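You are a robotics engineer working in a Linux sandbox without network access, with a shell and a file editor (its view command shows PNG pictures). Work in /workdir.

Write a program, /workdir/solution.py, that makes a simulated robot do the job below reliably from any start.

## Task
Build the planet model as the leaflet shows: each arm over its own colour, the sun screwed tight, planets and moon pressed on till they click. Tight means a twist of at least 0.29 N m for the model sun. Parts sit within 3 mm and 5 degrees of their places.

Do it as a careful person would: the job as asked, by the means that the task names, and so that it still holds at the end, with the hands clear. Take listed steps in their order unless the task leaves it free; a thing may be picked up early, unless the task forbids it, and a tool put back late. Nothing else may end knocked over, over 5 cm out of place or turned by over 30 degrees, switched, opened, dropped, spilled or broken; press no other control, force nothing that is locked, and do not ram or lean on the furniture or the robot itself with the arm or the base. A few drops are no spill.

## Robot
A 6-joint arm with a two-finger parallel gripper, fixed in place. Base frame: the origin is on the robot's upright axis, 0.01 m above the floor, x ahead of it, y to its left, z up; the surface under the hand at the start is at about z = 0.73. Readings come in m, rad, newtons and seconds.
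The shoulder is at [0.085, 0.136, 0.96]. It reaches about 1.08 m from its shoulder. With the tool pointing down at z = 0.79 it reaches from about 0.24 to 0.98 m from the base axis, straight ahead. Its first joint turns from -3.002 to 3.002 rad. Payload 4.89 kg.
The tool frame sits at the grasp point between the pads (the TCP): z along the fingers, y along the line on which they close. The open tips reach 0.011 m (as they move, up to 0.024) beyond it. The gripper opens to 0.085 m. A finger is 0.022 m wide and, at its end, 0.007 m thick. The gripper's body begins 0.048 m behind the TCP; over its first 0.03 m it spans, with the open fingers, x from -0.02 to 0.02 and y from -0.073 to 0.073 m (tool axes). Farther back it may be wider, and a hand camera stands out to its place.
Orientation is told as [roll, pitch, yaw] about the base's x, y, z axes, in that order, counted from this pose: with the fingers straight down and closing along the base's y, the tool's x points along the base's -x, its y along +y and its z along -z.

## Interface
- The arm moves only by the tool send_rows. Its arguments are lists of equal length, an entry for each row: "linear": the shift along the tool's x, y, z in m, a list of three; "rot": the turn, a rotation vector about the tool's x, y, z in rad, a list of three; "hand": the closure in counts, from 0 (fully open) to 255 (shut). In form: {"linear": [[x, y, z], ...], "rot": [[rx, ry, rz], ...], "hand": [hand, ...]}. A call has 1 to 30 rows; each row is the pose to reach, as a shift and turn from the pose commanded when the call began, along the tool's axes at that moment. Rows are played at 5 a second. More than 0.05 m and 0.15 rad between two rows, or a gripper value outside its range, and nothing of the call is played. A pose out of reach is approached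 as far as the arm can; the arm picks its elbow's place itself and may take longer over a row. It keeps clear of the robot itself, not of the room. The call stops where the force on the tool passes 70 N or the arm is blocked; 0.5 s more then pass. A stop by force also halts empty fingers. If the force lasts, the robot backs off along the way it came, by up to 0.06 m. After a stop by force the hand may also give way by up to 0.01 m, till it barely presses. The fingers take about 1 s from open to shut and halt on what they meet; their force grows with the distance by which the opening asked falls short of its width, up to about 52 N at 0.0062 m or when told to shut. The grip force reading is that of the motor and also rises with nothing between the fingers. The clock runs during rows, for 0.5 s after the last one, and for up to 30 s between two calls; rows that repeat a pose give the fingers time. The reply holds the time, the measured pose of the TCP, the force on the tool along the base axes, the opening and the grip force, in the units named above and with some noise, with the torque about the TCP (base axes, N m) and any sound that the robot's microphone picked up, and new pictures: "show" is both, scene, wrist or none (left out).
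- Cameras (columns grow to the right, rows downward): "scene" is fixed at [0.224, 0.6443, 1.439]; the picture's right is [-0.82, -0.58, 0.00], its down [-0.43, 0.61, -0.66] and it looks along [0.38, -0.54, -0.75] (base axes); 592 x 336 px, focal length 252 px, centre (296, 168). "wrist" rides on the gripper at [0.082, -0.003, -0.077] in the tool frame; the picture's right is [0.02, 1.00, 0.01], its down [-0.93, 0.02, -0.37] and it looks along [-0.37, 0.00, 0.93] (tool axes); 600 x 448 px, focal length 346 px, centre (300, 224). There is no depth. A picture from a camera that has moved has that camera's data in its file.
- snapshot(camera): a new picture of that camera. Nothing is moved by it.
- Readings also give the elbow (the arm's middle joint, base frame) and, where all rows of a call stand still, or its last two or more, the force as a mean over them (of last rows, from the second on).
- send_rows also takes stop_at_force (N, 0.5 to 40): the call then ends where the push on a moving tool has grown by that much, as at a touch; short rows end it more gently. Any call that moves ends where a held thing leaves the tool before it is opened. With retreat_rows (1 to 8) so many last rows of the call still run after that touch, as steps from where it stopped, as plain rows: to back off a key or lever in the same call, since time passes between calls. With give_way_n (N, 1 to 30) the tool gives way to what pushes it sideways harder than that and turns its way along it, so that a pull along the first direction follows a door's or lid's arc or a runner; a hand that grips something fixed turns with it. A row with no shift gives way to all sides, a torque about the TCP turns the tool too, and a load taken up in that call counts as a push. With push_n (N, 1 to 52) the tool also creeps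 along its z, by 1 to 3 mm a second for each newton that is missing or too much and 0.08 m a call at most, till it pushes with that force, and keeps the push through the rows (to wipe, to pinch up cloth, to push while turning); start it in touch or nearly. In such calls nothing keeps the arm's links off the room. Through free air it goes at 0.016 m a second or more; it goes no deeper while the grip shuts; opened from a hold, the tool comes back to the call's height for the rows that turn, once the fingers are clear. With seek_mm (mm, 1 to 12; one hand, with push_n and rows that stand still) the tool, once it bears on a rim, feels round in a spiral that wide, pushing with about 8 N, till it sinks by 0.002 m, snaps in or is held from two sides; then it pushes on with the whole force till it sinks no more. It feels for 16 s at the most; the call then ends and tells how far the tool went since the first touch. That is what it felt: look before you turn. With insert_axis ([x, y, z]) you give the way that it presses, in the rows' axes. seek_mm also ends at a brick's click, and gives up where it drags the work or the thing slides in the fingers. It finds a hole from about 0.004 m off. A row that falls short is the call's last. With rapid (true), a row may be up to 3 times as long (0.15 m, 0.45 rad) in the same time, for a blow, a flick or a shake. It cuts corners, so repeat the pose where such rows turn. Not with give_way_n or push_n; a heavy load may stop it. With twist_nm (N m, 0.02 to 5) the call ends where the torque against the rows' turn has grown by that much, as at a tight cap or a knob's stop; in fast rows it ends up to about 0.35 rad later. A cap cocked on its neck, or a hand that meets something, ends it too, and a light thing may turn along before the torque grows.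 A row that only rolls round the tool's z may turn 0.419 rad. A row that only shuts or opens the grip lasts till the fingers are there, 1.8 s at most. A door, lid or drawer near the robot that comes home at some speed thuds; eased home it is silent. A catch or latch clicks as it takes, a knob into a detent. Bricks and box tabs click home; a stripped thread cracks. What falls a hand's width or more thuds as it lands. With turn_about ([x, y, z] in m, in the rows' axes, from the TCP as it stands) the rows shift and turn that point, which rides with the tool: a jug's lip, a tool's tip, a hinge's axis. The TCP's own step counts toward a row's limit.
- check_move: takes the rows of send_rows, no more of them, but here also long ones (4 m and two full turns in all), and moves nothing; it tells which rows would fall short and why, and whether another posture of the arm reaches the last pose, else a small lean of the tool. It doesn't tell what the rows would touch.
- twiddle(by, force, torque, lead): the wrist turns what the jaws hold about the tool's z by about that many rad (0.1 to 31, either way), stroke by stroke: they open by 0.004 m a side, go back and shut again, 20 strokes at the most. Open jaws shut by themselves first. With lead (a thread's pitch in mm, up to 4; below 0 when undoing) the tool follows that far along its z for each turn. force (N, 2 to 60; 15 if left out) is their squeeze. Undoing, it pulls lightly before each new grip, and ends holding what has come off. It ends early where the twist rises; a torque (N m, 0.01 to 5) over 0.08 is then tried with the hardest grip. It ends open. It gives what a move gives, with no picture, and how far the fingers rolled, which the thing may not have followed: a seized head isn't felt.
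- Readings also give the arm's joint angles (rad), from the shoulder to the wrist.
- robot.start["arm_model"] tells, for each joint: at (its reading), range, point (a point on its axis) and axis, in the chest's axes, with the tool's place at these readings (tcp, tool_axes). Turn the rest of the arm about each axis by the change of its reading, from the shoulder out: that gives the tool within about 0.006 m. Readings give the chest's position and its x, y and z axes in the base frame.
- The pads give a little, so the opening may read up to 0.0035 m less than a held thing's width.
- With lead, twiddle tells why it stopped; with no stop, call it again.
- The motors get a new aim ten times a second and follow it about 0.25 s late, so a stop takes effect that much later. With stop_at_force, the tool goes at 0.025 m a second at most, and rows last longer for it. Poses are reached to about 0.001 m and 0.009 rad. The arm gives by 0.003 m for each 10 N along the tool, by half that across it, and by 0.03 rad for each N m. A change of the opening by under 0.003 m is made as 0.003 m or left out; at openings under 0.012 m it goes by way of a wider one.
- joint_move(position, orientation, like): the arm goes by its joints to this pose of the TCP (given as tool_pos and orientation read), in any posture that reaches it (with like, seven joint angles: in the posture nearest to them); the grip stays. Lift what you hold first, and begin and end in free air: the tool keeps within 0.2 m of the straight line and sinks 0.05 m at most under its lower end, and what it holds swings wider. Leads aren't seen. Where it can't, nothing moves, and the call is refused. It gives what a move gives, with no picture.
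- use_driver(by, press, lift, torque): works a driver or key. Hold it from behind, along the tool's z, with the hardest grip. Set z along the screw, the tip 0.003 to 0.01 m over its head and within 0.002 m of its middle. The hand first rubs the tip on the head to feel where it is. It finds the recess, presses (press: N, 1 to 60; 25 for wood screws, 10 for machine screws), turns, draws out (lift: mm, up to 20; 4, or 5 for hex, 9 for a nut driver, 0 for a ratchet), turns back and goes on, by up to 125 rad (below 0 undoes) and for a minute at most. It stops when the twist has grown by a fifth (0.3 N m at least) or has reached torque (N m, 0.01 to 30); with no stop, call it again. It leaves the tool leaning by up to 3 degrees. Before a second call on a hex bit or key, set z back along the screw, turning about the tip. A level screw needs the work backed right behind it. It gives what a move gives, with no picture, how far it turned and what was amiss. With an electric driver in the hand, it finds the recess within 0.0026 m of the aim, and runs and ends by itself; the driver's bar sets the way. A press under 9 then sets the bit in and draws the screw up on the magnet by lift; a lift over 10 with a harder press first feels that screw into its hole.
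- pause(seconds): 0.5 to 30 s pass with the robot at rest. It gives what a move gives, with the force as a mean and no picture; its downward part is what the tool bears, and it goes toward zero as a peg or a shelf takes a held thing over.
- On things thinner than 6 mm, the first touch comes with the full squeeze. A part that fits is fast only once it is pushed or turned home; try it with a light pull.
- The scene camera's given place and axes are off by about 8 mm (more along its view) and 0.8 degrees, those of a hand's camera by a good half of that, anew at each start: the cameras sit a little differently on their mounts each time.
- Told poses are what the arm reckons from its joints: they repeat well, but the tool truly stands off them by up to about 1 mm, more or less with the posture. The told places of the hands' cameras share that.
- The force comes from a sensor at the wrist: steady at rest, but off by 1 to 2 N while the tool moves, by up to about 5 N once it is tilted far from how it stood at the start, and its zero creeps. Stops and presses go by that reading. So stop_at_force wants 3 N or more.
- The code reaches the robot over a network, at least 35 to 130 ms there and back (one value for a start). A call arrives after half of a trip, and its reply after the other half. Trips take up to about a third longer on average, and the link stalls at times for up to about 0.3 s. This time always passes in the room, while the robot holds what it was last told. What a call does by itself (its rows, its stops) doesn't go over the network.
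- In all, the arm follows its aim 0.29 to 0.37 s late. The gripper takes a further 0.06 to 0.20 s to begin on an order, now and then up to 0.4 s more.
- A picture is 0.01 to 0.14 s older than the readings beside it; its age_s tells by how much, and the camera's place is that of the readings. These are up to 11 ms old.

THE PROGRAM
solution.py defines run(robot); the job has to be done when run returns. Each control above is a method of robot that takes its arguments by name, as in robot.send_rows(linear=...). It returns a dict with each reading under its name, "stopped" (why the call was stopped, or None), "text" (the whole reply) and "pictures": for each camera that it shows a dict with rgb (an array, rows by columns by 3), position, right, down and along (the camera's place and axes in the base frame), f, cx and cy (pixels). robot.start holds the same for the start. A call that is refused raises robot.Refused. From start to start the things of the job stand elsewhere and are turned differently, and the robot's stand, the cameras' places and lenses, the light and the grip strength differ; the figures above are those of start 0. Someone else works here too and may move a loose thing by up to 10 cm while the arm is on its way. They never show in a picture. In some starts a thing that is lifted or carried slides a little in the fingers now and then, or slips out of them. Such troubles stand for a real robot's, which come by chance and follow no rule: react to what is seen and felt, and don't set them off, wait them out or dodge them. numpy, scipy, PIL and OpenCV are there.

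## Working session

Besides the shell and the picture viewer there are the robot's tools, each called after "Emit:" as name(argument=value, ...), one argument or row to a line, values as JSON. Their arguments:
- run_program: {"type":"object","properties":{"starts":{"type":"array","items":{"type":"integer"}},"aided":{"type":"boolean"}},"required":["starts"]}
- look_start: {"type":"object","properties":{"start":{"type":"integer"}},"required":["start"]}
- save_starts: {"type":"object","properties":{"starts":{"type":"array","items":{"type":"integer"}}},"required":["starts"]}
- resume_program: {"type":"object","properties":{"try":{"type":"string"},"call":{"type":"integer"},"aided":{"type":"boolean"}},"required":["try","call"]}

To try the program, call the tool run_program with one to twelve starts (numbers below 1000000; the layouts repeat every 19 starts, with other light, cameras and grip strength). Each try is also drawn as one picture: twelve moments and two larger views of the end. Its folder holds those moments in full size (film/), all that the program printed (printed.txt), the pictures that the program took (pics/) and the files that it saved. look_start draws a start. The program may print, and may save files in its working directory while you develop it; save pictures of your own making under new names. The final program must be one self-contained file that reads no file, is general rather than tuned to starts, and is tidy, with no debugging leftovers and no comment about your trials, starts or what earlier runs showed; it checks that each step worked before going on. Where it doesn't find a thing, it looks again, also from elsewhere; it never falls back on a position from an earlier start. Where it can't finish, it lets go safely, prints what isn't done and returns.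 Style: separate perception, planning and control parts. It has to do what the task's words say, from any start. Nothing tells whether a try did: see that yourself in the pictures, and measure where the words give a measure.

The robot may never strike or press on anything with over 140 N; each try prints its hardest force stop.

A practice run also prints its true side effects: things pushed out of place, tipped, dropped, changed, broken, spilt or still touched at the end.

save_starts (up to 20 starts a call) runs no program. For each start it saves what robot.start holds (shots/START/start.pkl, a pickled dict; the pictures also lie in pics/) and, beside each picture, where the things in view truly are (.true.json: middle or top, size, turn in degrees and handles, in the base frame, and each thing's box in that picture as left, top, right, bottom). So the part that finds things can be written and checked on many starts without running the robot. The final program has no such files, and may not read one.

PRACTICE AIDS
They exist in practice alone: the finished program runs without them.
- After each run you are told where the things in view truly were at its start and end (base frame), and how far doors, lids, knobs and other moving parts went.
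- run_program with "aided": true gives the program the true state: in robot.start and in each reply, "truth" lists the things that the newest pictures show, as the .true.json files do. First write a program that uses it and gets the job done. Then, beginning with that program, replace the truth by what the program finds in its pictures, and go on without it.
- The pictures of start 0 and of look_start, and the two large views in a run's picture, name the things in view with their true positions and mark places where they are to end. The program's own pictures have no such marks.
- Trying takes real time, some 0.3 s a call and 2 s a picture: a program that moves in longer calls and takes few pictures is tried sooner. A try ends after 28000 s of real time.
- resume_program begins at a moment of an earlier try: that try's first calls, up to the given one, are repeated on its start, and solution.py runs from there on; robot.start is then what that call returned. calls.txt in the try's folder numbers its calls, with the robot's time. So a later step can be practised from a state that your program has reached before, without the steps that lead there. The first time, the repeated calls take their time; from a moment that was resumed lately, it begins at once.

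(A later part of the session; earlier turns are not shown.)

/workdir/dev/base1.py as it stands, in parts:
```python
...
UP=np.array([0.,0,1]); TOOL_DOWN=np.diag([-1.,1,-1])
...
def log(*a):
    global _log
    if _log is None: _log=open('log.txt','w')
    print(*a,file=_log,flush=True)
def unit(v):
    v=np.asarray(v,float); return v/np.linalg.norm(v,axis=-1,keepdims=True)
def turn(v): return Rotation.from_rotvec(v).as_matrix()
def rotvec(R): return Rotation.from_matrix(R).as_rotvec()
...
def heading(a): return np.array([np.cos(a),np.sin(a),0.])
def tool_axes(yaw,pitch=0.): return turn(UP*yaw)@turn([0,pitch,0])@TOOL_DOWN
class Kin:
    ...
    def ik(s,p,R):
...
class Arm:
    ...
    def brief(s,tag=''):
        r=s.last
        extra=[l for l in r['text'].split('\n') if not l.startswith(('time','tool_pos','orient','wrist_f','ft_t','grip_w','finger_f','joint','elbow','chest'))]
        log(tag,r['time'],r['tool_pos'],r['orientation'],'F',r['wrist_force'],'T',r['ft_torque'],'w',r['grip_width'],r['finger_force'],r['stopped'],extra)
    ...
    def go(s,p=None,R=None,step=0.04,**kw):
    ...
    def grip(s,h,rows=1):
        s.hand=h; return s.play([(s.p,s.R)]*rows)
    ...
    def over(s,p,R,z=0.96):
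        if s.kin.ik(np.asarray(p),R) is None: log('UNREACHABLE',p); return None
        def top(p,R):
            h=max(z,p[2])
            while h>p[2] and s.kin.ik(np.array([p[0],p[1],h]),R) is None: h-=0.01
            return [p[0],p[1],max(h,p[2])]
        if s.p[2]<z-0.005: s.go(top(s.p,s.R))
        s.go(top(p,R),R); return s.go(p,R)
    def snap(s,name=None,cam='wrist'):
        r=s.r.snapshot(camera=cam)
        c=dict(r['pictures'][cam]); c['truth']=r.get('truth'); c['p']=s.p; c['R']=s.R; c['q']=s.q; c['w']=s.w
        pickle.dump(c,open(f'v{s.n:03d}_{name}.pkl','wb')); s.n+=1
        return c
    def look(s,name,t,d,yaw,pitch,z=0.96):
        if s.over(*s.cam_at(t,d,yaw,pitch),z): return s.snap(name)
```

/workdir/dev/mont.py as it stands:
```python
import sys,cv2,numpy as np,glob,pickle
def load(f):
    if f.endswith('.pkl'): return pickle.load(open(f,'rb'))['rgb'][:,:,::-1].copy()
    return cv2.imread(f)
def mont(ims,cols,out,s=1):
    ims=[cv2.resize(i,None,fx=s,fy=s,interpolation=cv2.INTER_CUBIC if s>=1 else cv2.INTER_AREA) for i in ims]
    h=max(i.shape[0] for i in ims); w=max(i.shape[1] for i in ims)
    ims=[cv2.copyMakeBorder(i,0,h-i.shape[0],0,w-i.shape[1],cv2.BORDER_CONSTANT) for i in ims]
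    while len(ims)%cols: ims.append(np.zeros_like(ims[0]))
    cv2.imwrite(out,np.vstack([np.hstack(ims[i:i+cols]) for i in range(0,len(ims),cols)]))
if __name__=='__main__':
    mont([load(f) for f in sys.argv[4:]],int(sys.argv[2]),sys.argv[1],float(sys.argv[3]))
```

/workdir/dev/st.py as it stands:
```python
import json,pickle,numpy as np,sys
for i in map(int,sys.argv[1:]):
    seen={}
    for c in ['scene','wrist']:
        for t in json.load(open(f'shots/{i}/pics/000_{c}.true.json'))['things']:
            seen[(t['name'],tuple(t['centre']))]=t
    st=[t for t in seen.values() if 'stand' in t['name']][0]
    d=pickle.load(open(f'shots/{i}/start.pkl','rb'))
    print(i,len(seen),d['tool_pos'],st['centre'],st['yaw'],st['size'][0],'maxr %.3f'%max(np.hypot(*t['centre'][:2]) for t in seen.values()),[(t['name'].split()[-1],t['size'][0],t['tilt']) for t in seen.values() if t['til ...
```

View /workdir/tmp/a.png

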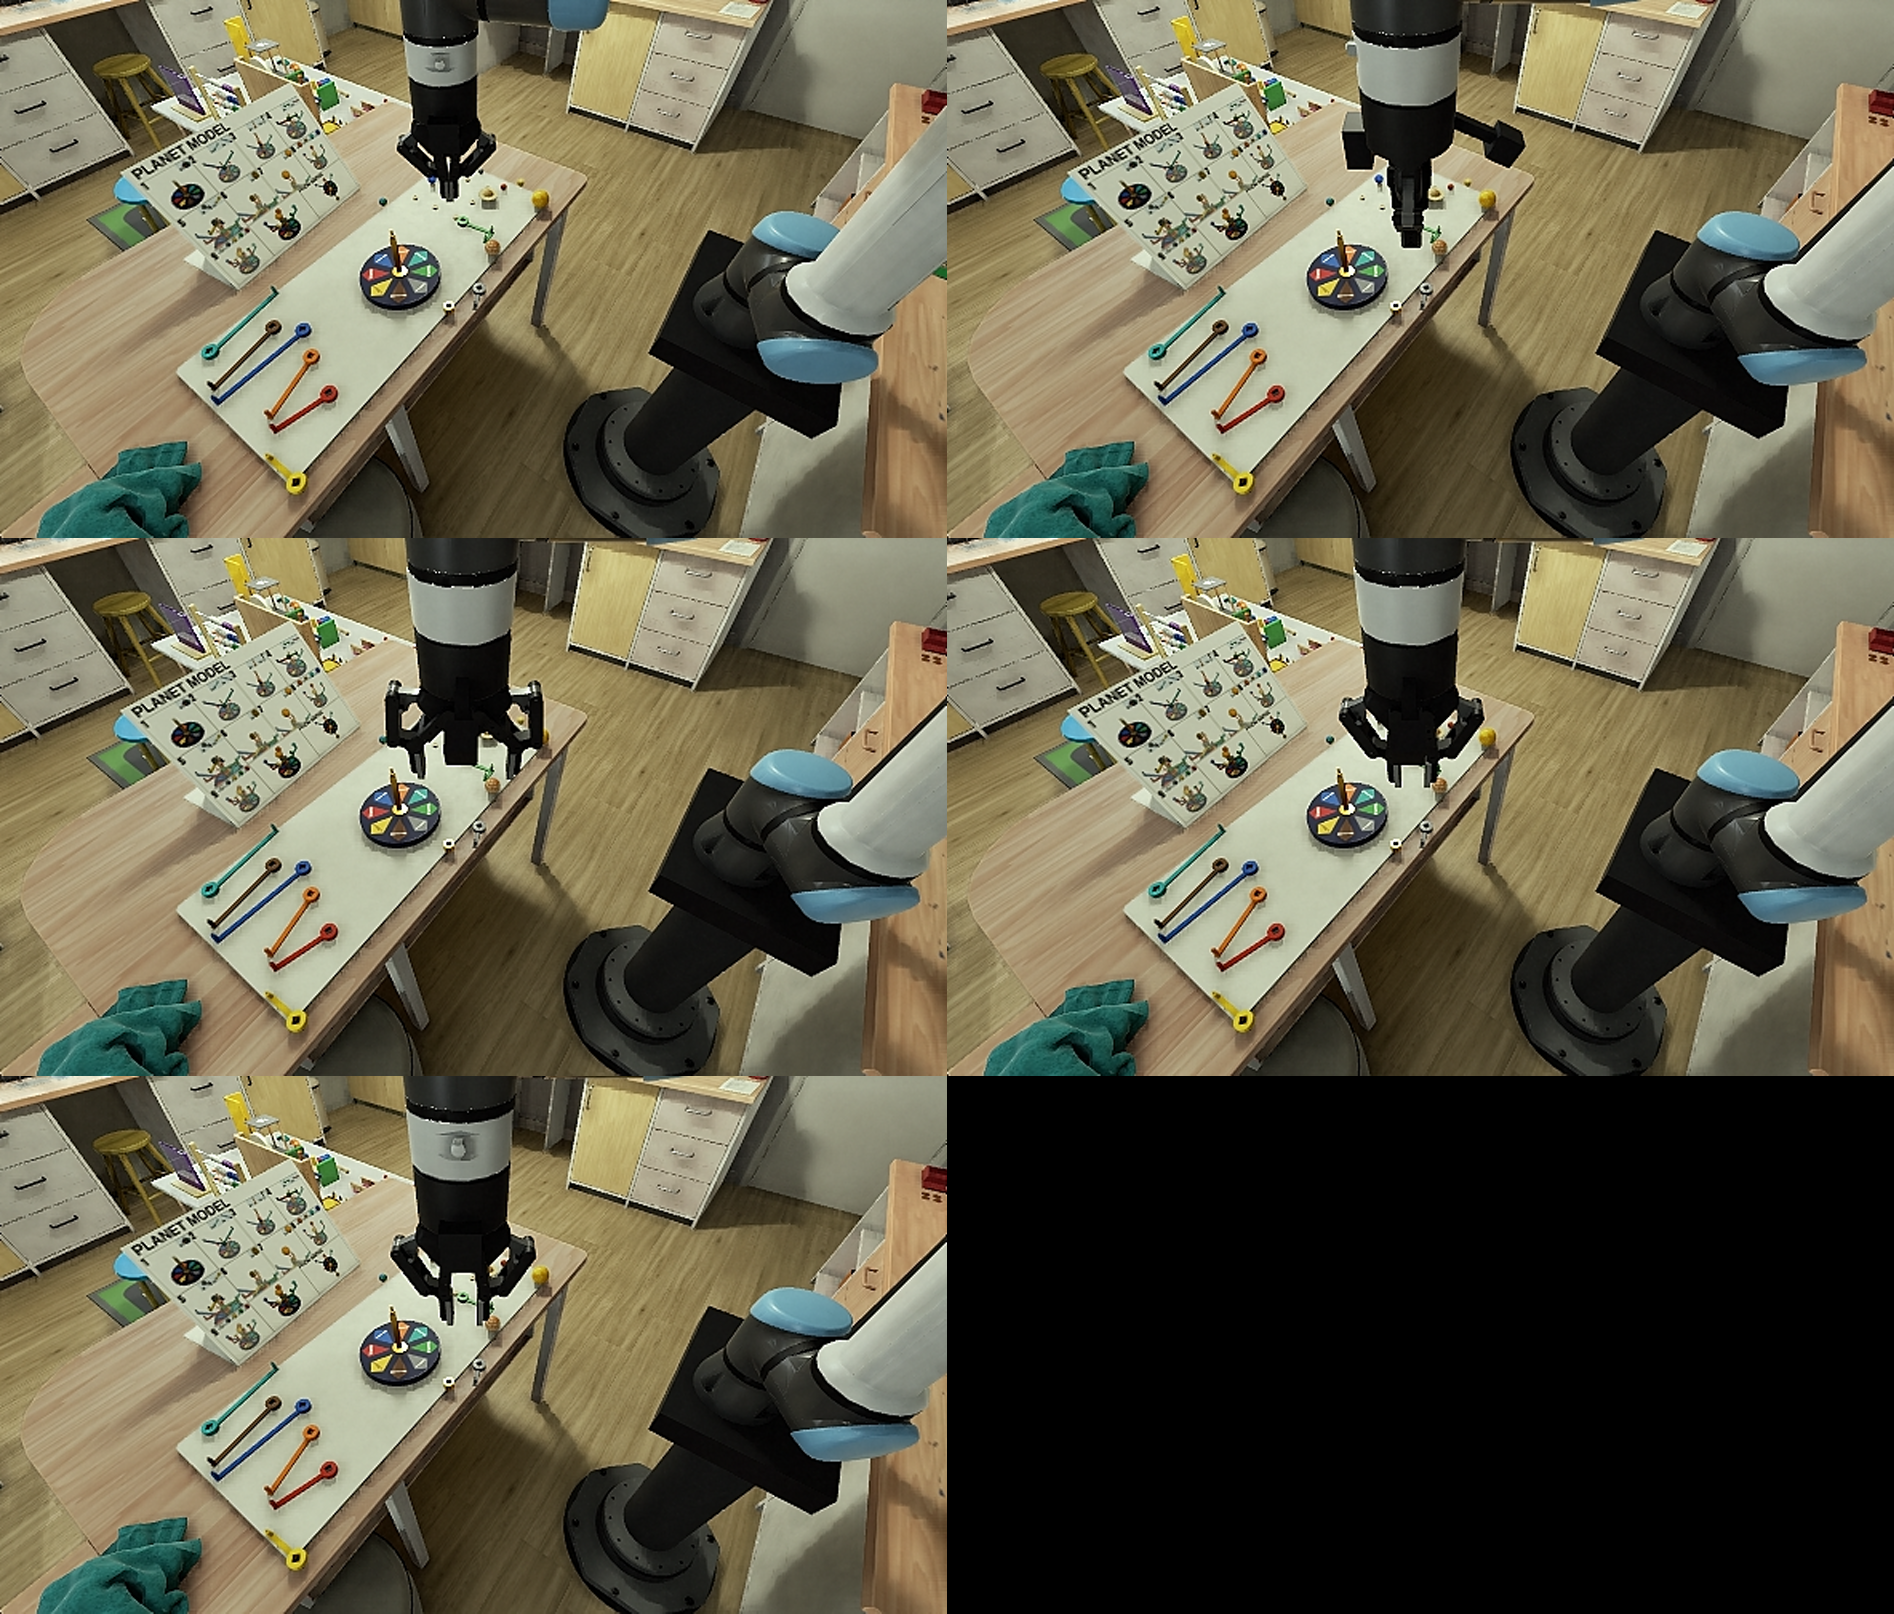

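```bash
cd /workdir && grep touch runs/009_start0/log.txt | head -1 | cut -c100-; cat > tmp/t.py <<'E'
import sys,glob; sys.path.insert(0,'dev')
from base1 import *
from mont import mont,load
st=pickle.load(open('shots/0/start.pkl','rb')); k=Kin(st)
def fk(q):
    e=heading(q[0]); n=heading(q[0]+np.pi/2); d=lambda a:e*np.sin(a)+UP*np.cos(a)
    th=q[1]+q[2]-q[3]+np.pi/2
    z=np.cos(q[4])*n+np.sin(q[4])*d(th+np.pi/2)
    x=-(np.cos(q[5])*d(th)+np.sin(q[5])*np.cross(z,d(th)))
    return k.base+k.side*n+k.upper*d(q[1])+k.fore*d(q[1]+q[2])+k.link*d(th)+k.tool*z,np.array([x,np.cross(z,x),z]).T
V=[pickle.load(open(f,'rb')) for f in sorted(glob.glob('runs/009_start0/v*.pkl')) if 'sc.pkl' not in f]
M0=None
for c in V:
    C=np.array([c['right'],c['down'],c['along']]).T
    p,R=fk(c['q'])
    if M0 is None: M0=R.T@C
    print(rotvec(c['R'].T@C@M0.T)*1e3,rotvec(R.T@C@M0.T)*1e3,(M0@C.T@(c['position']-c['p']))*1e3,(p-c['p'])*1e3)
fs=sorted(glob.glob('runs/009_start0/v*_sc.pkl'))
c=pickle.load(open(fs[1],'rb')); im=cv2.resize(np.clip((c['rgb'][:170,220:390,::-1]/255.)**0.5*255,0,255).astype('u1'),None,fx=6,fy=6,interpolation=cv2.INTER_CUBIC)
def pr(c,P):
    d=c['p']+c['R']@P-c['position']; return (np.array([c['cx']+c['f']*d@c['right']/(d@c['along']),c['cy']+c['f']*d@c['down']/(d@c['along'])])-[220,0])*6
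for x in np.arange(-.08,.13,.02):
  for z in np.arange(-.16,.03,.02):
    cv2.circle(im,tuple(pr(c,np.array([x,0,z])).astype(int)),3,(0,0,255) if abs(x*z)<1e-6 else (0,255,0),-1)
ims=[im]
for f in fs[2],fs[4]:
  c=pickle.load(open(f,'rb')); im=cv2.resize(np.clip((c['rgb'][:170,220:360,::-1]/255.)**0.5*255,0,255).astype('u1'),None,fx=6,fy=6,interpolation=cv2.INTER_CUBIC)
  for x in np.arange(-.08,.09,.02):
    for z in np.arange(-.16,.03,.02):
      cv2.circle(im,tuple(pr(c,np.array([0,x,z])).astype(int)),3,(0,0,255) if abs(x*z)<1e-6 else (0,255,0),-1)
  ims.append(im)
cv2.imwrite('tmp/a.png',cv2.resize(np.hstack(ims),None,fx=.7,fy=.7,interpolation=cv2.INTER_AREA))
E
python3 tmp/t.py | sed 's/\([0-9]\.[0-9][0-9]\)[0-9]*/\1/g'
```

```text
085 0.1 stopped in row 19: the force on the tool changed by as much as was asked; the commanded pose now lies on the row's line, as far along as the tool got ["stopped in row 19: the force on the tool changed by as much as was asked; the commanded pose now lies on the row's line, as far along as the tool got"]
[-0.38 -2.02 -2.00] [-0.  0. -0.] [ 82.56  -3.62 -77.90] [0.48 0.21 1.02]
[-0.64 -2.45 -0.45] [-0.69 -1.68 -0.60] [ 82.37   -3.44 -78.10] [0.27 0.25 0.68]
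[-0.27  -2.98 -1.40] [-0.71 -3.38  -0.98] [ 82.51  -4.02 -77.98 ] [ 0.06 -0.28 -0.07]
[ 3.19 -1.38 -0.64] [ 1.4    -1.76 -1.77] [ 82.57  -3.81 -77.86] [ 0.25 -0.19  0.33]
[ 1.20   1.02 -1.73] [ 2.42 -0.29 -1.08] [ 82.62  -3.71 -77.74] [-0.33  0.21   0.13]
[-0.27 -2.45 -2.31  ] [-1.21 -2.50 -0.97] [ 82.61  -3.94 -78.26] [ 0.60 -0.47  0.49]
[-2.50 -0.79  0.56] [-1.97 -1.82  0.59 ] [ 82.42  -3.56 -77.74] [ 0.06   0.24 -0.42]
[-0.38  0.14 -2.06 ] [-0.30  0.3    -0.75] [ 83.01  -3.60 -77.88] [-0.07  0.02  0.64]
[-0.28  0.70 -1.16] [-1.12  2.18 -0.86] [ 82.81  -3.96 -77.94] [-0.21 -0.43 -0.56]
[ 0.00 -2.38 -1.23] [ 1.55 -2.03 -1.68  ] [ 82.33  -4.01 -78.19] [0.17 0.60 0.49]
[-1.25 -2.82  -1.37] [-1.05 -5.01 -1.37] [ 82.24  -3.88 -77.96] [-0.09 -0.01 -0.64]
[-1.09 -2.32 -1.08] [-0.87 -4.42 -0.59] [ 82.50  -3.67 -78.09] [-0.79  0.31 -0.64]
[-2.03  0.50 -1.90] [-0.88  -0.82 -2.25 ] [ 82.51  -3.29 -77.66] [ 0.02  0.07 -0.09]
[ 0.40 -1.75 -2.25 ] [ 1.64 -2.58 -1.49] [ 82.00  -3.85 -78.04 ] [0.32 0.23 0.04]
[-0.14 -2.66 -0.77] [-1.44 -1.81  0.27] [ 82.50  -3.72 -78.03] [ 0.45 -0.31  0.65]
[-0.79 -1.81 -1.53 ] [-1.73 -3.75 -1.53 ] [ 82.50   -3.38 -78.03] [-0.12 -0.54 -0.32]
[-0.30  -1.70 -1.81] [-0.79  -2.75 -1.81] [ 82.41  -3.60 -77.92] [ 0.50 -0.43 -0.33]
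[-1.24 -1.91 -1.38] [-1.63 -3.04 -1.38] [ 82.44  -3.72  -78.14] [-0.20 -0.33 -0.61]
[-0.63 -1.75 -1.25] [-1.11 -2.80 -1.25] [ 82.51  -3.82  -78.02 ] [ 0.10 -0.13 -0.33]
[-0.72 -1.70 -1.22] [-1.21 -2.75 -1.22] [ 82.51   -3.72 -77.92] [ 0.30 -0.13 -0.43]
[-2.32 -3.72 -1.46] [-2.25 -2.79 -1.45] [ 82.57  -3.26 -78.21] [-0.10  0.00 -0.50]
[-1.10 -2.16 -1.25] [-1.97  -2.92 -1.24] [ 82.53  -3.86 -78.07] [-0.06 -0.38  -0.40]
[-1.05 -2.09 -1.29] [-1.00 -1.08 -1.30] [ 82.34  -3.66 -77.86] [0.16 0.28 0.35]
[ 0.03 -2.75 -1.13] [-2.41 -3.50 -1.13 ] [ 82.35  -3.51  -77.91] [-0.34  -0.36 -0.83]
```

View /workdir/tmp/a.png

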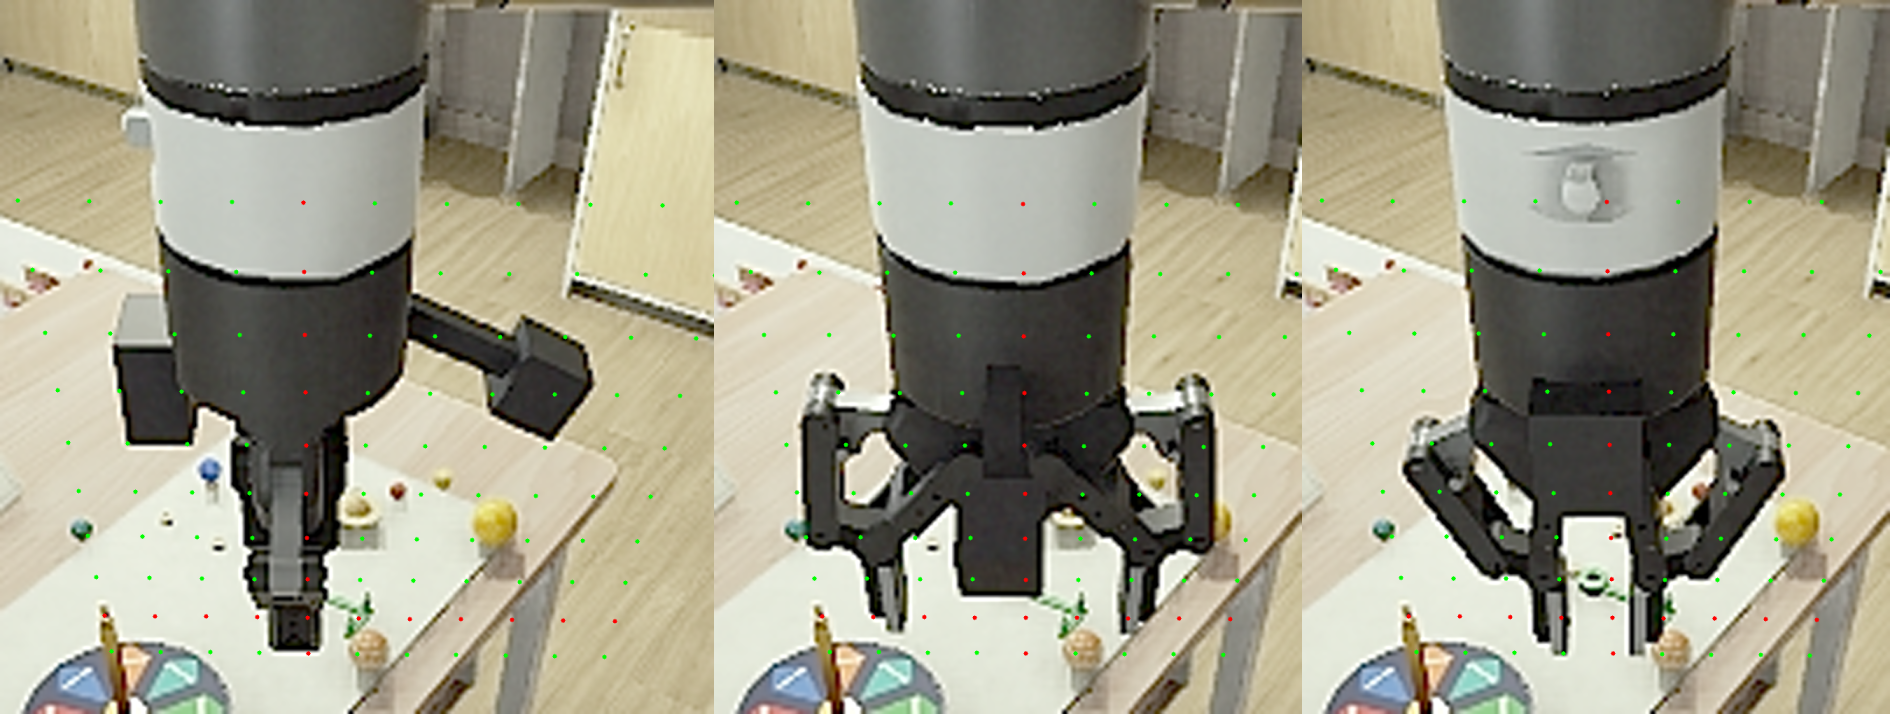

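```bash
cd /workdir
cat > dev/vis0.py <<'E'
from base1 import *
from scipy.optimize import least_squares
class View:
    def __init__(s,c,cal):
        s.c=c; s.cal=cal; s.rgb=c['rgb']; s.f=c['f']; s.mid=np.array([c['cx'],c['cy']])-0.5
        u,_,vt=np.linalg.svd(np.array([c['right'],c['down'],c['along']]).T); s.A0=u@vt; s.e0=np.array(c['position'])
        s.im=cv2.GaussianBlur(s.rgb.astype('f4')/255,(0,0),0.6); s.upd()
    def upd(s):
        s.A=s.A0@turn(s.cal[3:6]); s.eye=s.e0+s.A0@s.cal[:3]
    def project(s,P):
        d=(P-s.eye)@s.A; m=d[...,:2]/d[...,2:]
        m=m*(1+s.cal[6]+s.cal[7]*(m*m).sum(-1,keepdims=True))
        return s.mid+s.f*m
    def sample(s,uv):
        sh=uv.shape[:-1]; u=uv.reshape(sh[0],-1,2).astype('f4')
        return cv2.remap(s.im,u,None,cv2.INTER_LINEAR,borderValue=(np.nan,)*3).reshape(sh+(3,))
    def edges(s,P,T,reach):
        uv=s.project(P); t=unit(s.project(P+1e-4*T)-uv); n=t[:,::-1]*[1,-1]
        o=np.arange(-reach-1,reach+1.01,0.5)
        pr=s.sample(uv[:,None]+o[None,:,None]*n[:,None])
        g=np.nan_to_num(np.linalg.norm(pr[:,2:]-pr[:,:-2],axis=2)); o=o[1:-1]
        pk=np.where((g[:,1:-1]>=g[:,2:])&(g[:,1:-1]>g[:,:-2]),g[:,1:-1],0); k=pk.argmax(1)+1; i=np.arange(len(k))
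        a,b,c=g[i,k-1],g[i,k],g[i,k+1]
        off=o[k]+0.25*(a-c)/np.minimum(a-2*b+c,-1e-6)
        return uv+off[:,None]*n,n,pk.max(1)
def seg(a,b,n,m=0.12):
    a=np.array(a,float);b=np.array(b,float); t=np.linspace(m,1-m,n)[:,None]
    return a+(b-a)*t,np.tile(unit(b-a),(n,1))
def circ(c,r,n):
    a=np.arange(n)*2*np.pi/n; return np.array(c)+r*np.c_[np.cos(a),np.sin(a),0*a],np.c_[-np.sin(a),np.cos(a),0*a]
def cat(L): return np.vstack([l[0] for l in L]),np.vstack([l[1] for l in L])
def rect(v,c,half,res):
    g=np.arange(-half,half,res); X,Y=np.meshgrid(g,-g)
    return (np.nan_to_num(v.sample(v.project(np.dstack([X,Y,0*X])+c)))[:,:,::-1]*255).astype('u1')
E
cat > tmp/t.py <<'E'
import sys,glob; sys.path.insert(0,'dev')
from vis0 import *
from mont import mont
cal=np.zeros(8)
V=[View(pickle.load(open(f,'rb')),cal) for f in sorted(glob.glob('runs/009_start0/v*stand.pkl'))]
def model(x):
    L=[]
    for k in range(8):
        R=turn(UP*(x[3]+k*np.pi/4)); K=np.array([[x[4],0,0],[x[5],x[6],0],[x[7],0,0],[x[5],-x[6],0]])@R.T+x[:3]
        for j in range(4): L.append(seg(K[j],K[(j+1)%4],8 if j in (0,3) else 4,0.2))
    return cat(L)
x=np.r_[0.684,0.265,0.757,np.radians(-140),0.02,0.066,0.0185,0.083,cal]
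for it,reach in enumerate([9,9,7,6,4,3,2,2,2,2,2,2]):
    P,T=model(x); E=[v.edges(P,T,reach) for v in V]
    def res(x):
        cal[:]=x[8:]; P,T=model(x); r=[]
        for v,(uv,n,g) in zip(V,E):
            v.upd(); r.append((((v.project(P)-uv)*n).sum(1))[g>0.03])
        return np.concatenate(r+[x[8:11]/0.004,x[11:14]/0.008,x[14:]/(1e-6 if it<9 else 1)*1])
    def res2(y): return res(np.r_[y,x[len(y):]])
    s=least_squares(res2,x[:14 if it<9 else 16],loss='cauchy',f_scale=reach/5,x_scale=1e-3); x[:len(s.x)]=s.x; r=res(x)
    if it in (0,4,8,11): print(it,np.median(abs(r)),x[:8]*1e3,x[8:]*1e3)
    if it==8:
        x8=x.copy()
        P,T=model(x)
        for v,(uv,n,g) in zip(V,E):
            ok=g>0.03; r=((v.project(P)-uv)*n).sum(1)[ok]; ok2=abs(r)<1.5; sh=np.linalg.lstsq(n[ok][ok2],r[ok2],rcond=None)[0]; print('  ',sh,np.median(abs(r-n[ok]@sh)))
x=x8; res(x); np.save('tmp/cal0.npy',x)
ims=[]
for v in V[:6]:
    im=cv2.resize(v.rgb[:,:,::-1],None,fx=2,fy=2)
    for u in v.project(model(x)[0]): cv2.circle(im,tuple((u*2+.5).round().astype(int)),1,(0,0,255),-1)
    ims.append(im[100:800,300:900])
mont(ims,3,'tmp/a.png')
E
python3 tmp/t.py
```

```text
0 0.2015944689243434 [  683.1108   265.1354   758.4719 -2439.035     19.8669    66.0715    19.2186    84.4282] [ 0.7061 -0.8812  3.7606 -0.4586  3.4249 -0.7788  0.      0.    ]
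4 0.15897182352698247 [  683.0854   265.1503   758.4127 -2441.3094    19.918     66.571     19.4423    84.336 ] [ 0.7923 -0.8887  3.2854 -0.4131  3.0957  1.1761  0.      0.    ]
8 0.14182438504747502 [  683.0688   265.1638   758.4591 -2442.1465    19.9057    66.6048    19.4529    84.328 ] [ 0.9526 -0.7675  3.2172 -0.0998  2.4812  1.9541  0.      0.    ]
   [0.0917 0.1636] 0.09762230311767892
   [-0.03    0.1853] 0.1382646985200428
   [-0.0144 -0.0715] 0.10530788212655608
   [-0.0905  0.0314] 0.1033946723930591
   [-0.2035  0.0118] 0.14039301229747736
   [ 0.0208 -0.2306] 0.12511290975667613
   [-0.1267 -0.0263] 0.17229577731861467
   [0.086  0.0908] 0.08061239168800921
   [-0.0087  0.0983] 0.10402738513200213
   [ 0.4638 -0.3897] 0.11633627788698586
   [-0.1293 -0.0626] 0.10172217516316953
11 0.1423761307736866 [  683.0791   265.165    758.6716 -2442.2313    19.7247    66.095     19.3012    83.6675] [ 0.8942 -0.7007  2.9868  0.112   2.6238  2.0833  8.0378  5.0704]
```

View /workdir/tmp/a.png

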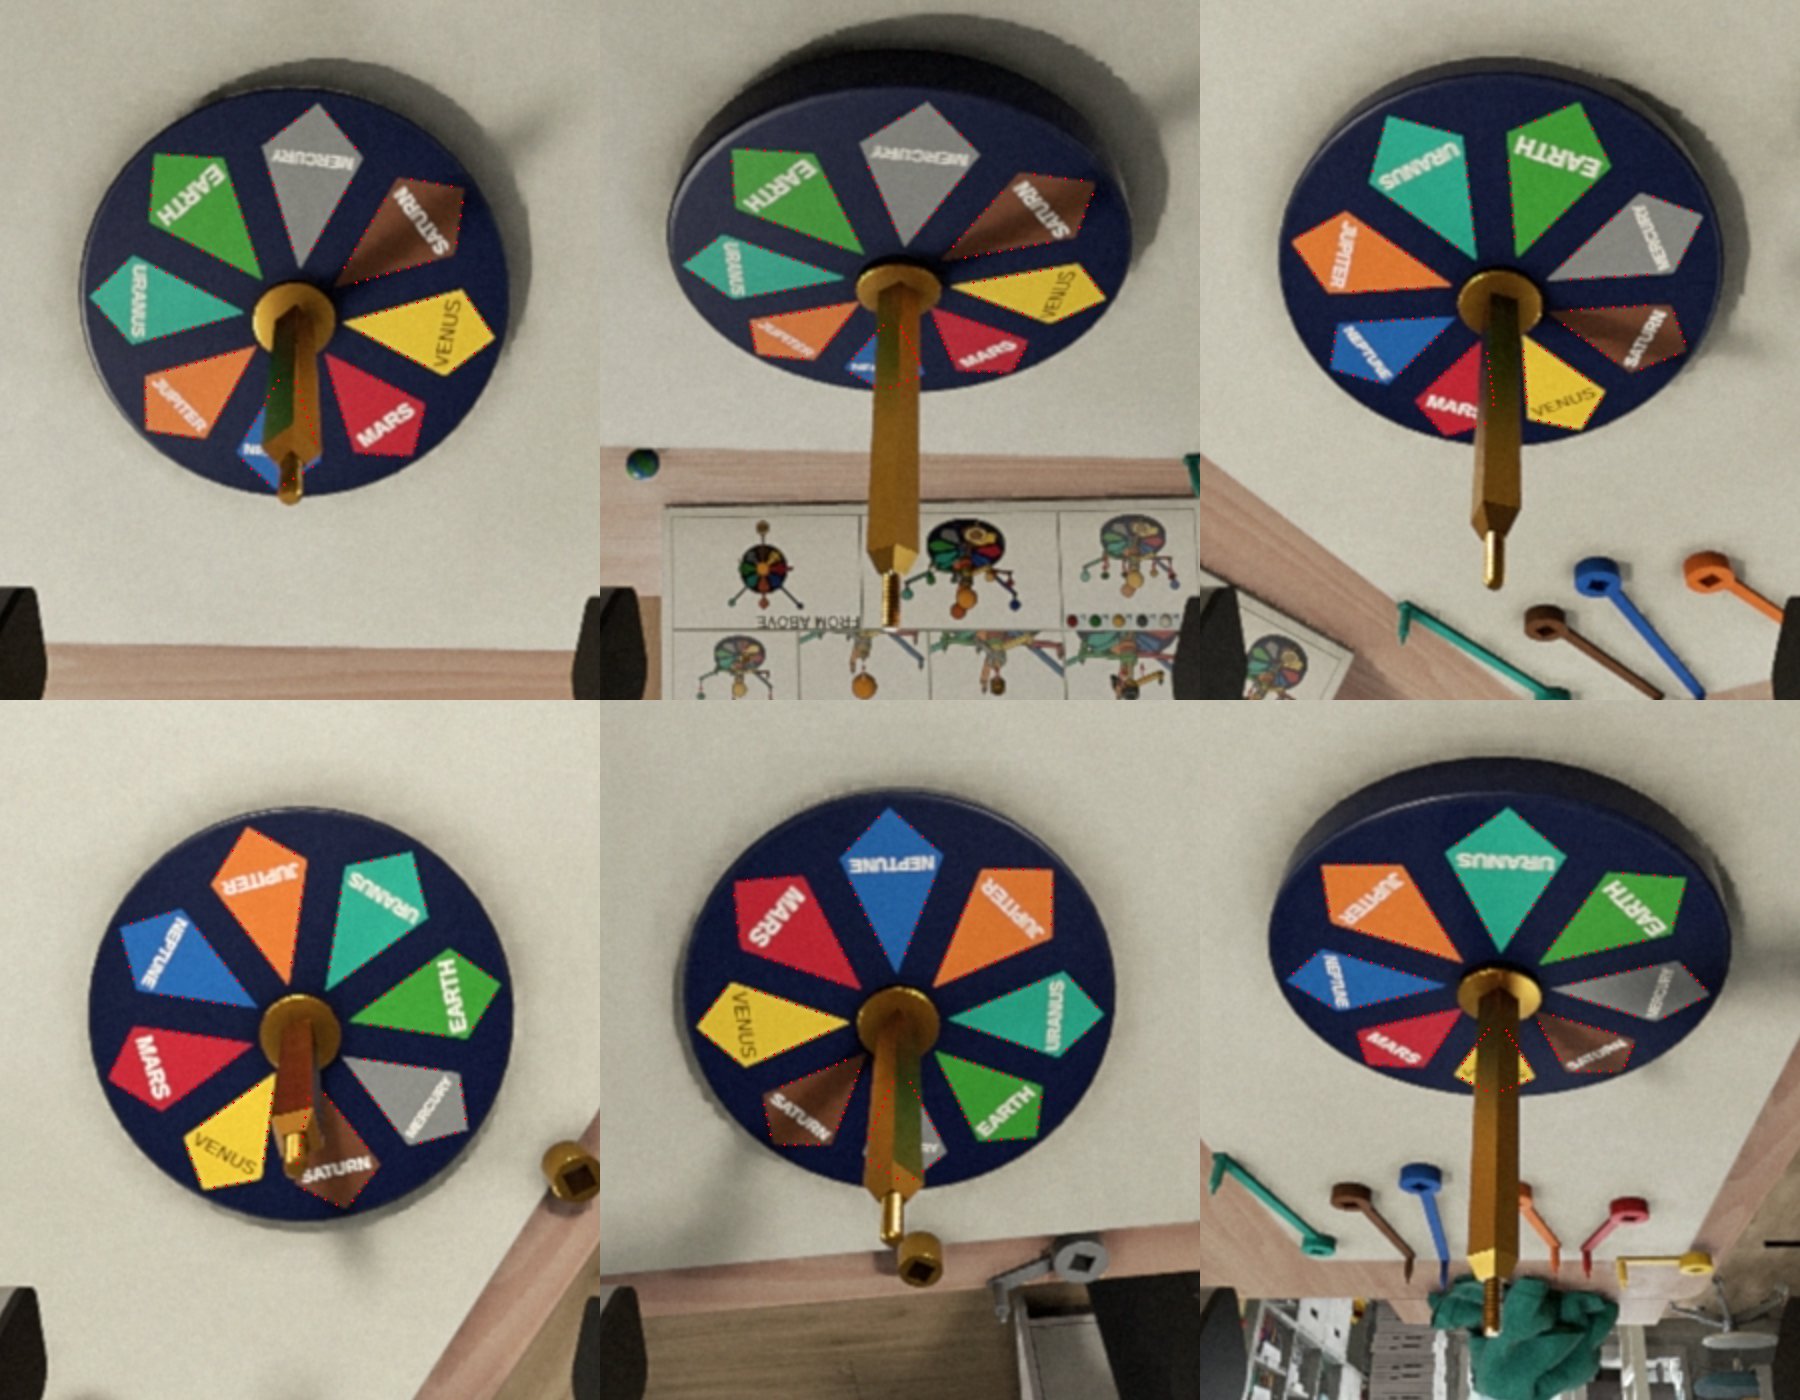

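```bash
cd /workdir && cat >> dev/vis0.py <<'E'
def side(v,c,half,res,grid=0.002,ax=None,gain=1.0):
    c=np.array(c,float)
    if ax is None: ax=unit(np.cross(c-v.eye,UP))
    g=np.arange(-half,half,res); X,Z=np.meshgrid(g,-g)
    uv=v.project(c+X[...,None]*ax+Z[...,None]*UP).astype('f4')
    im=cv2.remap(v.rgb[:,:,::-1].copy(),uv,None,cv2.INTER_CUBIC); im=((im/255.)**(1/gain)*255).astype('u1')
    n=int(half/grid)
    for i in range(-n,n+1):
        for j in range(-n,n+1):
            cv2.circle(im,(int(round((half+i*grid)/res)),int(round((half+j*grid)/res))),1,(0,0,255) if i%5==0 or j%5==0 else (255,255,0),-1)
    return im
E
cat > tmp/t.py <<'E'
import sys,glob; sys.path.insert(0,'dev')
from vis0 import *
from mont import mont
x=np.load('tmp/cal0.npy'); cal=x[8:].copy(); S=x[:2]
L=lambda f:View(pickle.load(open(f,'rb')),cal)
ims=[side(L('runs/006_start0/v002_post.pkl'),[*S,0.875],0.02,0.00007),side(L('runs/006_start0/v001_post.pkl'),[*S,0.765],0.02,0.00007,gain=1.6)]
V=[L(f) for f in sorted(glob.glob('runs/009_start0/v*green.pkl'))+['runs/006_start0/v004_green.pkl','runs/006_start0/v005_green.pkl']]
def model(x,eye):
    R=turn(UP*x[3]); c=x[:3]; h=x[5]; K=np.array([[h,h,0],[-h,h,0],[-h,-h,0],[h,-h,0]])@R.T+c
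    return cat([circ(c,x[4],40)]+[seg(K[j],K[(j+1)%4],6,0.2) for j in range(4)])
x=np.array([0.676,0.038,0.75,np.radians(-174),0.0145,0.006])
for reach in [8,6,4,3,2,2]:
    E=[v.edges(*model(x,v.eye),reach) for v in V]
    res=lambda x:np.concatenate([((v.project(model(x,v.eye)[0])-uv)*n).sum(1)[g>0.03] for v,(uv,n,g) in zip(V,E)])
    x=least_squares(res,x,loss='cauchy',f_scale=reach/5,x_scale=1e-3).x
print(x*1e3,np.median(abs(res(x))))
e=heading(x[3]); P=x[:3]+e*0.082; P[2]=0.755
ims+= [side(V[2],P,0.02,0.00007),side(V[3],P,0.02,0.00007),side(L('runs/006_start0/v007_sun.pkl'),P,0.02,0.00007)]
Q=x[:3]+e*0.02; Q[2]=0.745
ims+=[side(V[2],Q+0.0046*heading(x[3]+np.pi/2),0.02,0.00007,ax=e,gain=1.4)]
v=V[4]; g=np.arange(-0.03,0.03,0.000105); X,Y=np.meshgrid(g,-g); c=P-0.016*heading(x[3]+np.pi/2)
for z in (0.744,0.767):
  c[2]=z
  im=cv2.remap(v.rgb[:,:,::-1].copy(),v.project(c+X[...,None]*e+Y[...,None]*heading(x[3]+np.pi/2)).astype('f4'),None,cv2.INTER_CUBIC)
  for i in range(-15,16):
    for j in range(-15,16): cv2.circle(im,(int(round((.03+i*.002)/.000105)),int(round((.03+j*.002)/.000105))),1,(0,0,255) if i%5==0 or j%5==0 else (255,255,0),-1)
  ims.append(im)
ims.append(side(L('runs/006_start0/v009_nept.pkl'),[0.838-0.083,-0.039,0.745],0.02,0.00007))
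mont(ims,3,'tmp/a.png')
E
python3 tmp/t.py
```

```text
[  675.7238    38.9298   750.4534 -3031.0149    14.3424     5.7878] 0.27773292930994553
```

View /workdir/tmp/a.png

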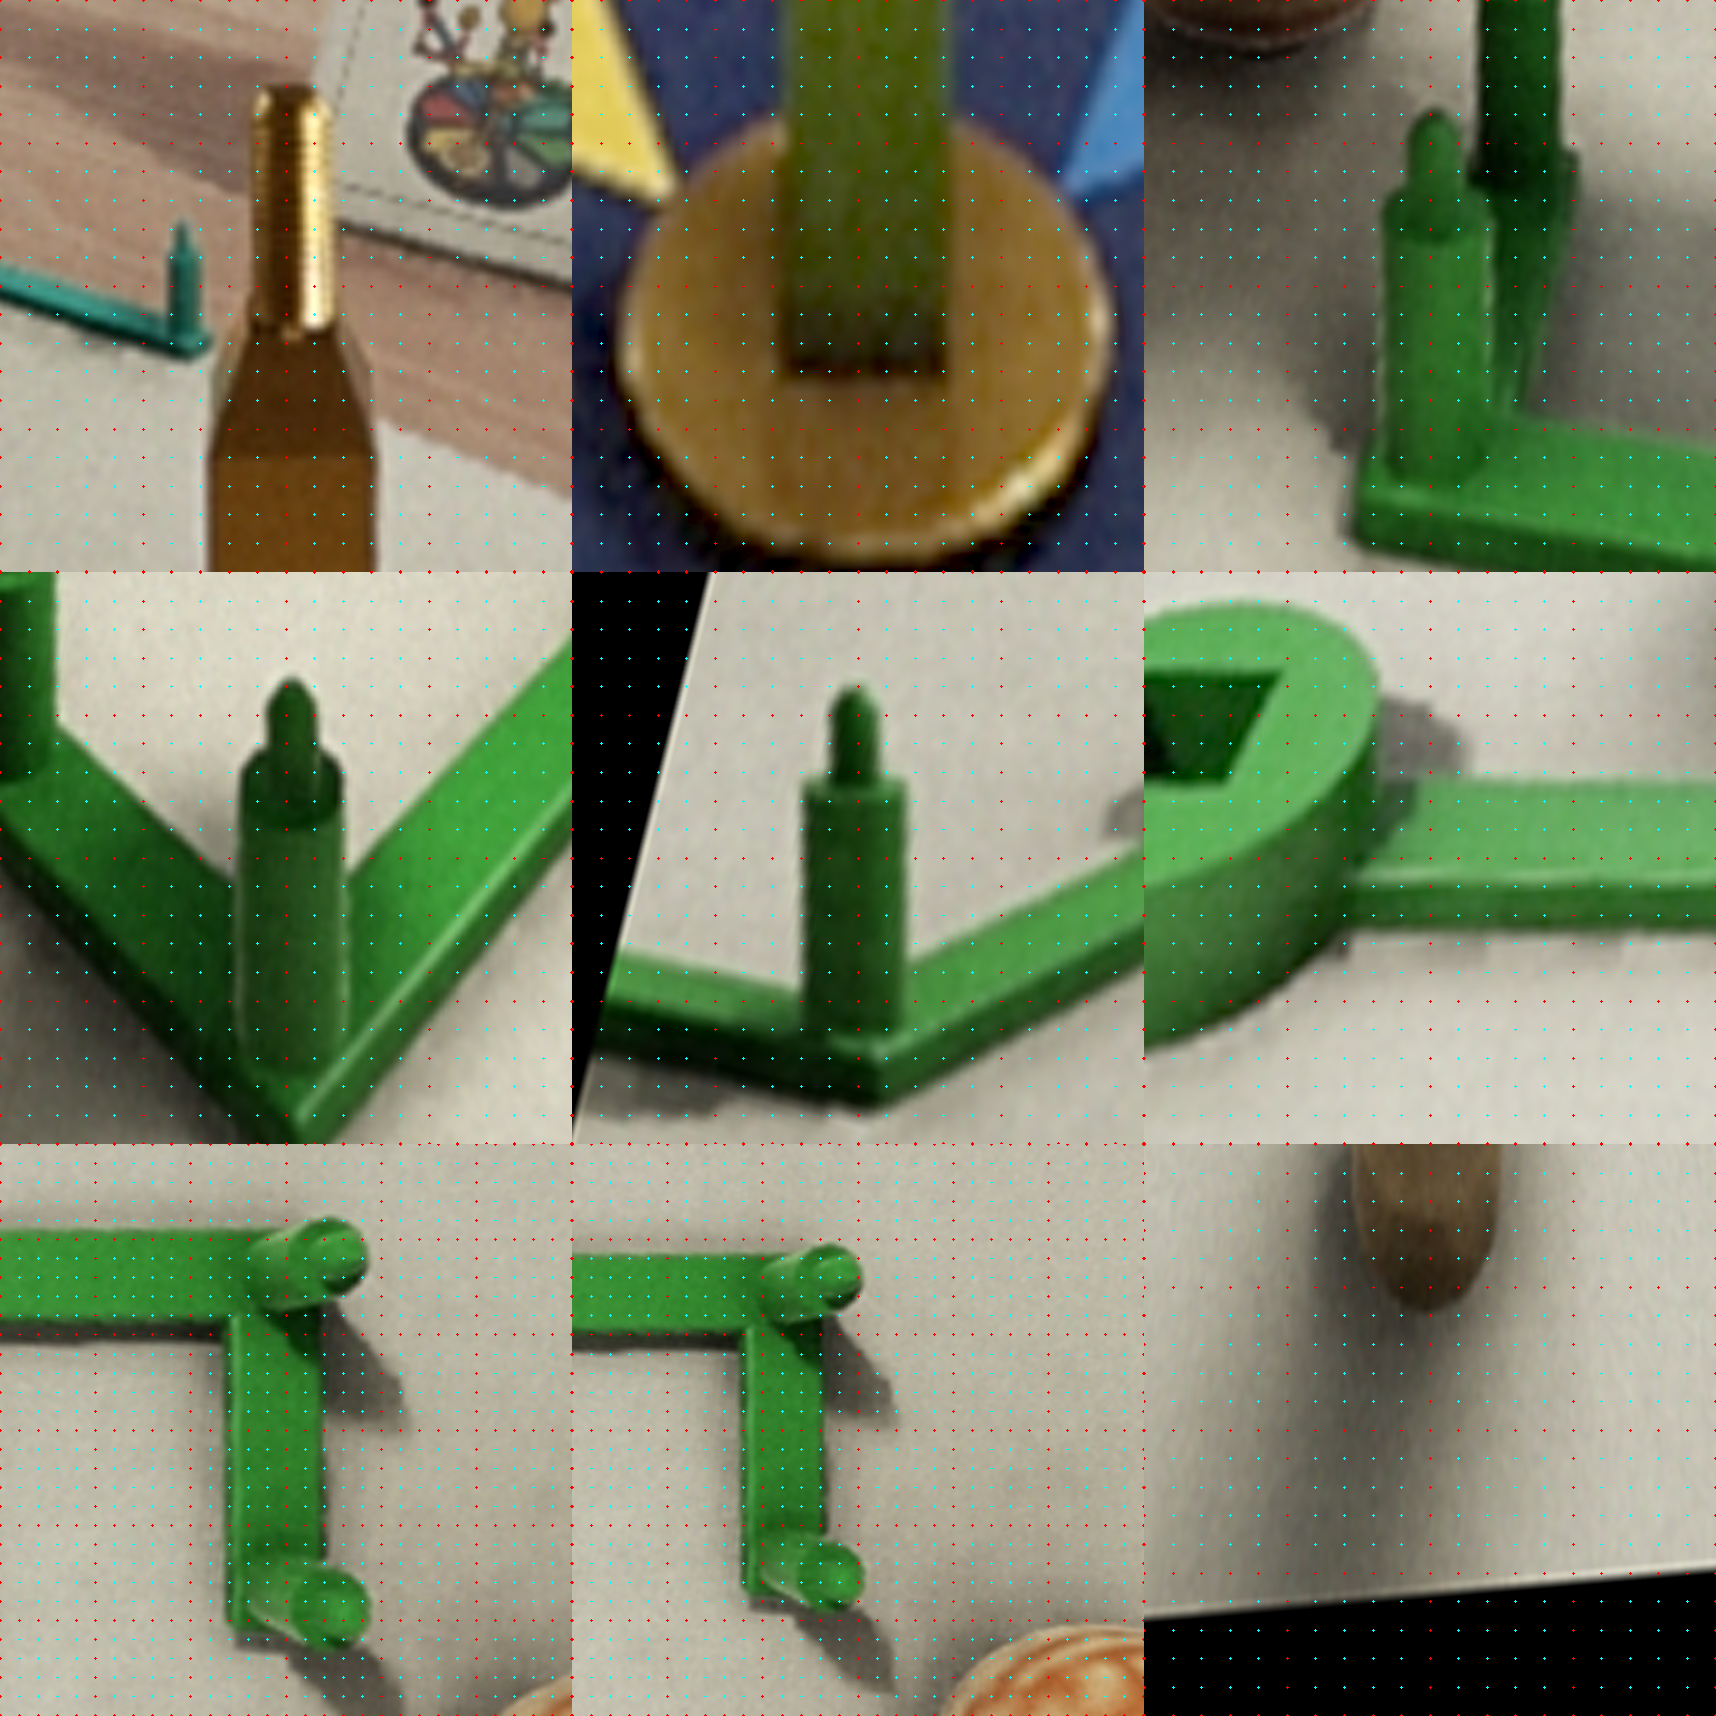

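```bash
cd /workdir
cat > dev/e2.py <<'E'
ARMS=[('neptune',.1856,3),('uranus',.166,1),('saturn',.1445,6),('jupiter',.1208,2),('mars',.0996,4),('earth',.082,0),('venus',.0647,5),('mercury',.0492,7)]
def counts(w): return int(round(np.interp(w,[0,.009,.0133,.0183,.0254,.0351,.0523,.0683,.085],[255,230,215,200,180,150,100,50,0])))
def tip(w): return np.interp(w,[0,.009,.0183,.0254,.0351,.0523,.0683,.085],[.0232,.0235,.0236,.0233,.0223,.0197,.0164,.0102])
S=np.array([0.6831,0.2652,0.739]); SY=-2.442
def put_arms(a,T):
    arms=sorted([t for t in T if t['name']=='planet arm'],key=lambda t:-t['size'][0])
    for i,((n,L,k),t) in enumerate(zip(ARMS,arms)):
        yaw=np.radians(t['yaw']); e=heading(yaw)
        hub=np.array(t['centre'])-e*((L+.0192)/2-.0144)+(heading(yaw+np.pi/2)*.012 if n=='earth' else 0); hub[2]=t['foot_top_z'][0]
        d=[.075,.075,.07,.055,.05,.04,.035,.029][i]; h=tip(.009)+.0006
        ty=SY+k*np.pi/4
        for flip in (np.pi,0):
            R=tool_axes(yaw+flip); p=hub+e*d+UP*h; R2=tool_axes(ty+flip); p2=S+heading(ty)*d+UP*h
            if a.kin.ik(p,R) is not None and a.kin.ik(p2+UP*.165,R2) is not None: break
        else:
            log('NO',n); continue
        log('==',n,flip)
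        a.hand=counts(.024)
        a.over(p+UP*.015,R); a.go(p,R,step=.003,stop_at_force=4); a.brief('down')
        a.grip(255,2); a.brief('grip')
        a.go(p+UP*.03,R,step=.01); a.snap(n+'held')
        a.over(p2+UP*.16,R2); a.go(p2+UP*.153,R2); a.brief('above'); a.snap(n+'above')
        a.go(p2+UP*.115,R2,step=.003,stop_at_force=6); a.brief('on')
        a.go(p2+UP*(.0232+.0113*i-.004),R2,step=.005,stop_at_force=6); a.brief('home'); log('height',a.p[2]-p2[2])
        a.grip(counts(.018),2); a.brief('open')
        a.go(p2+UP*.16,R2,step=.02)
def run(robot):
    a=Arm(robot); T=robot.start['truth']
    put_arms(a,T)
    a.look('done',S+UP*.06,.28,0,-.5,1.0)
    for t in a.snap('sc','scene')['truth']: log(t)
E
cat dev/base1.py dev/e2.py > solution.py
```

```text
(no output)
```

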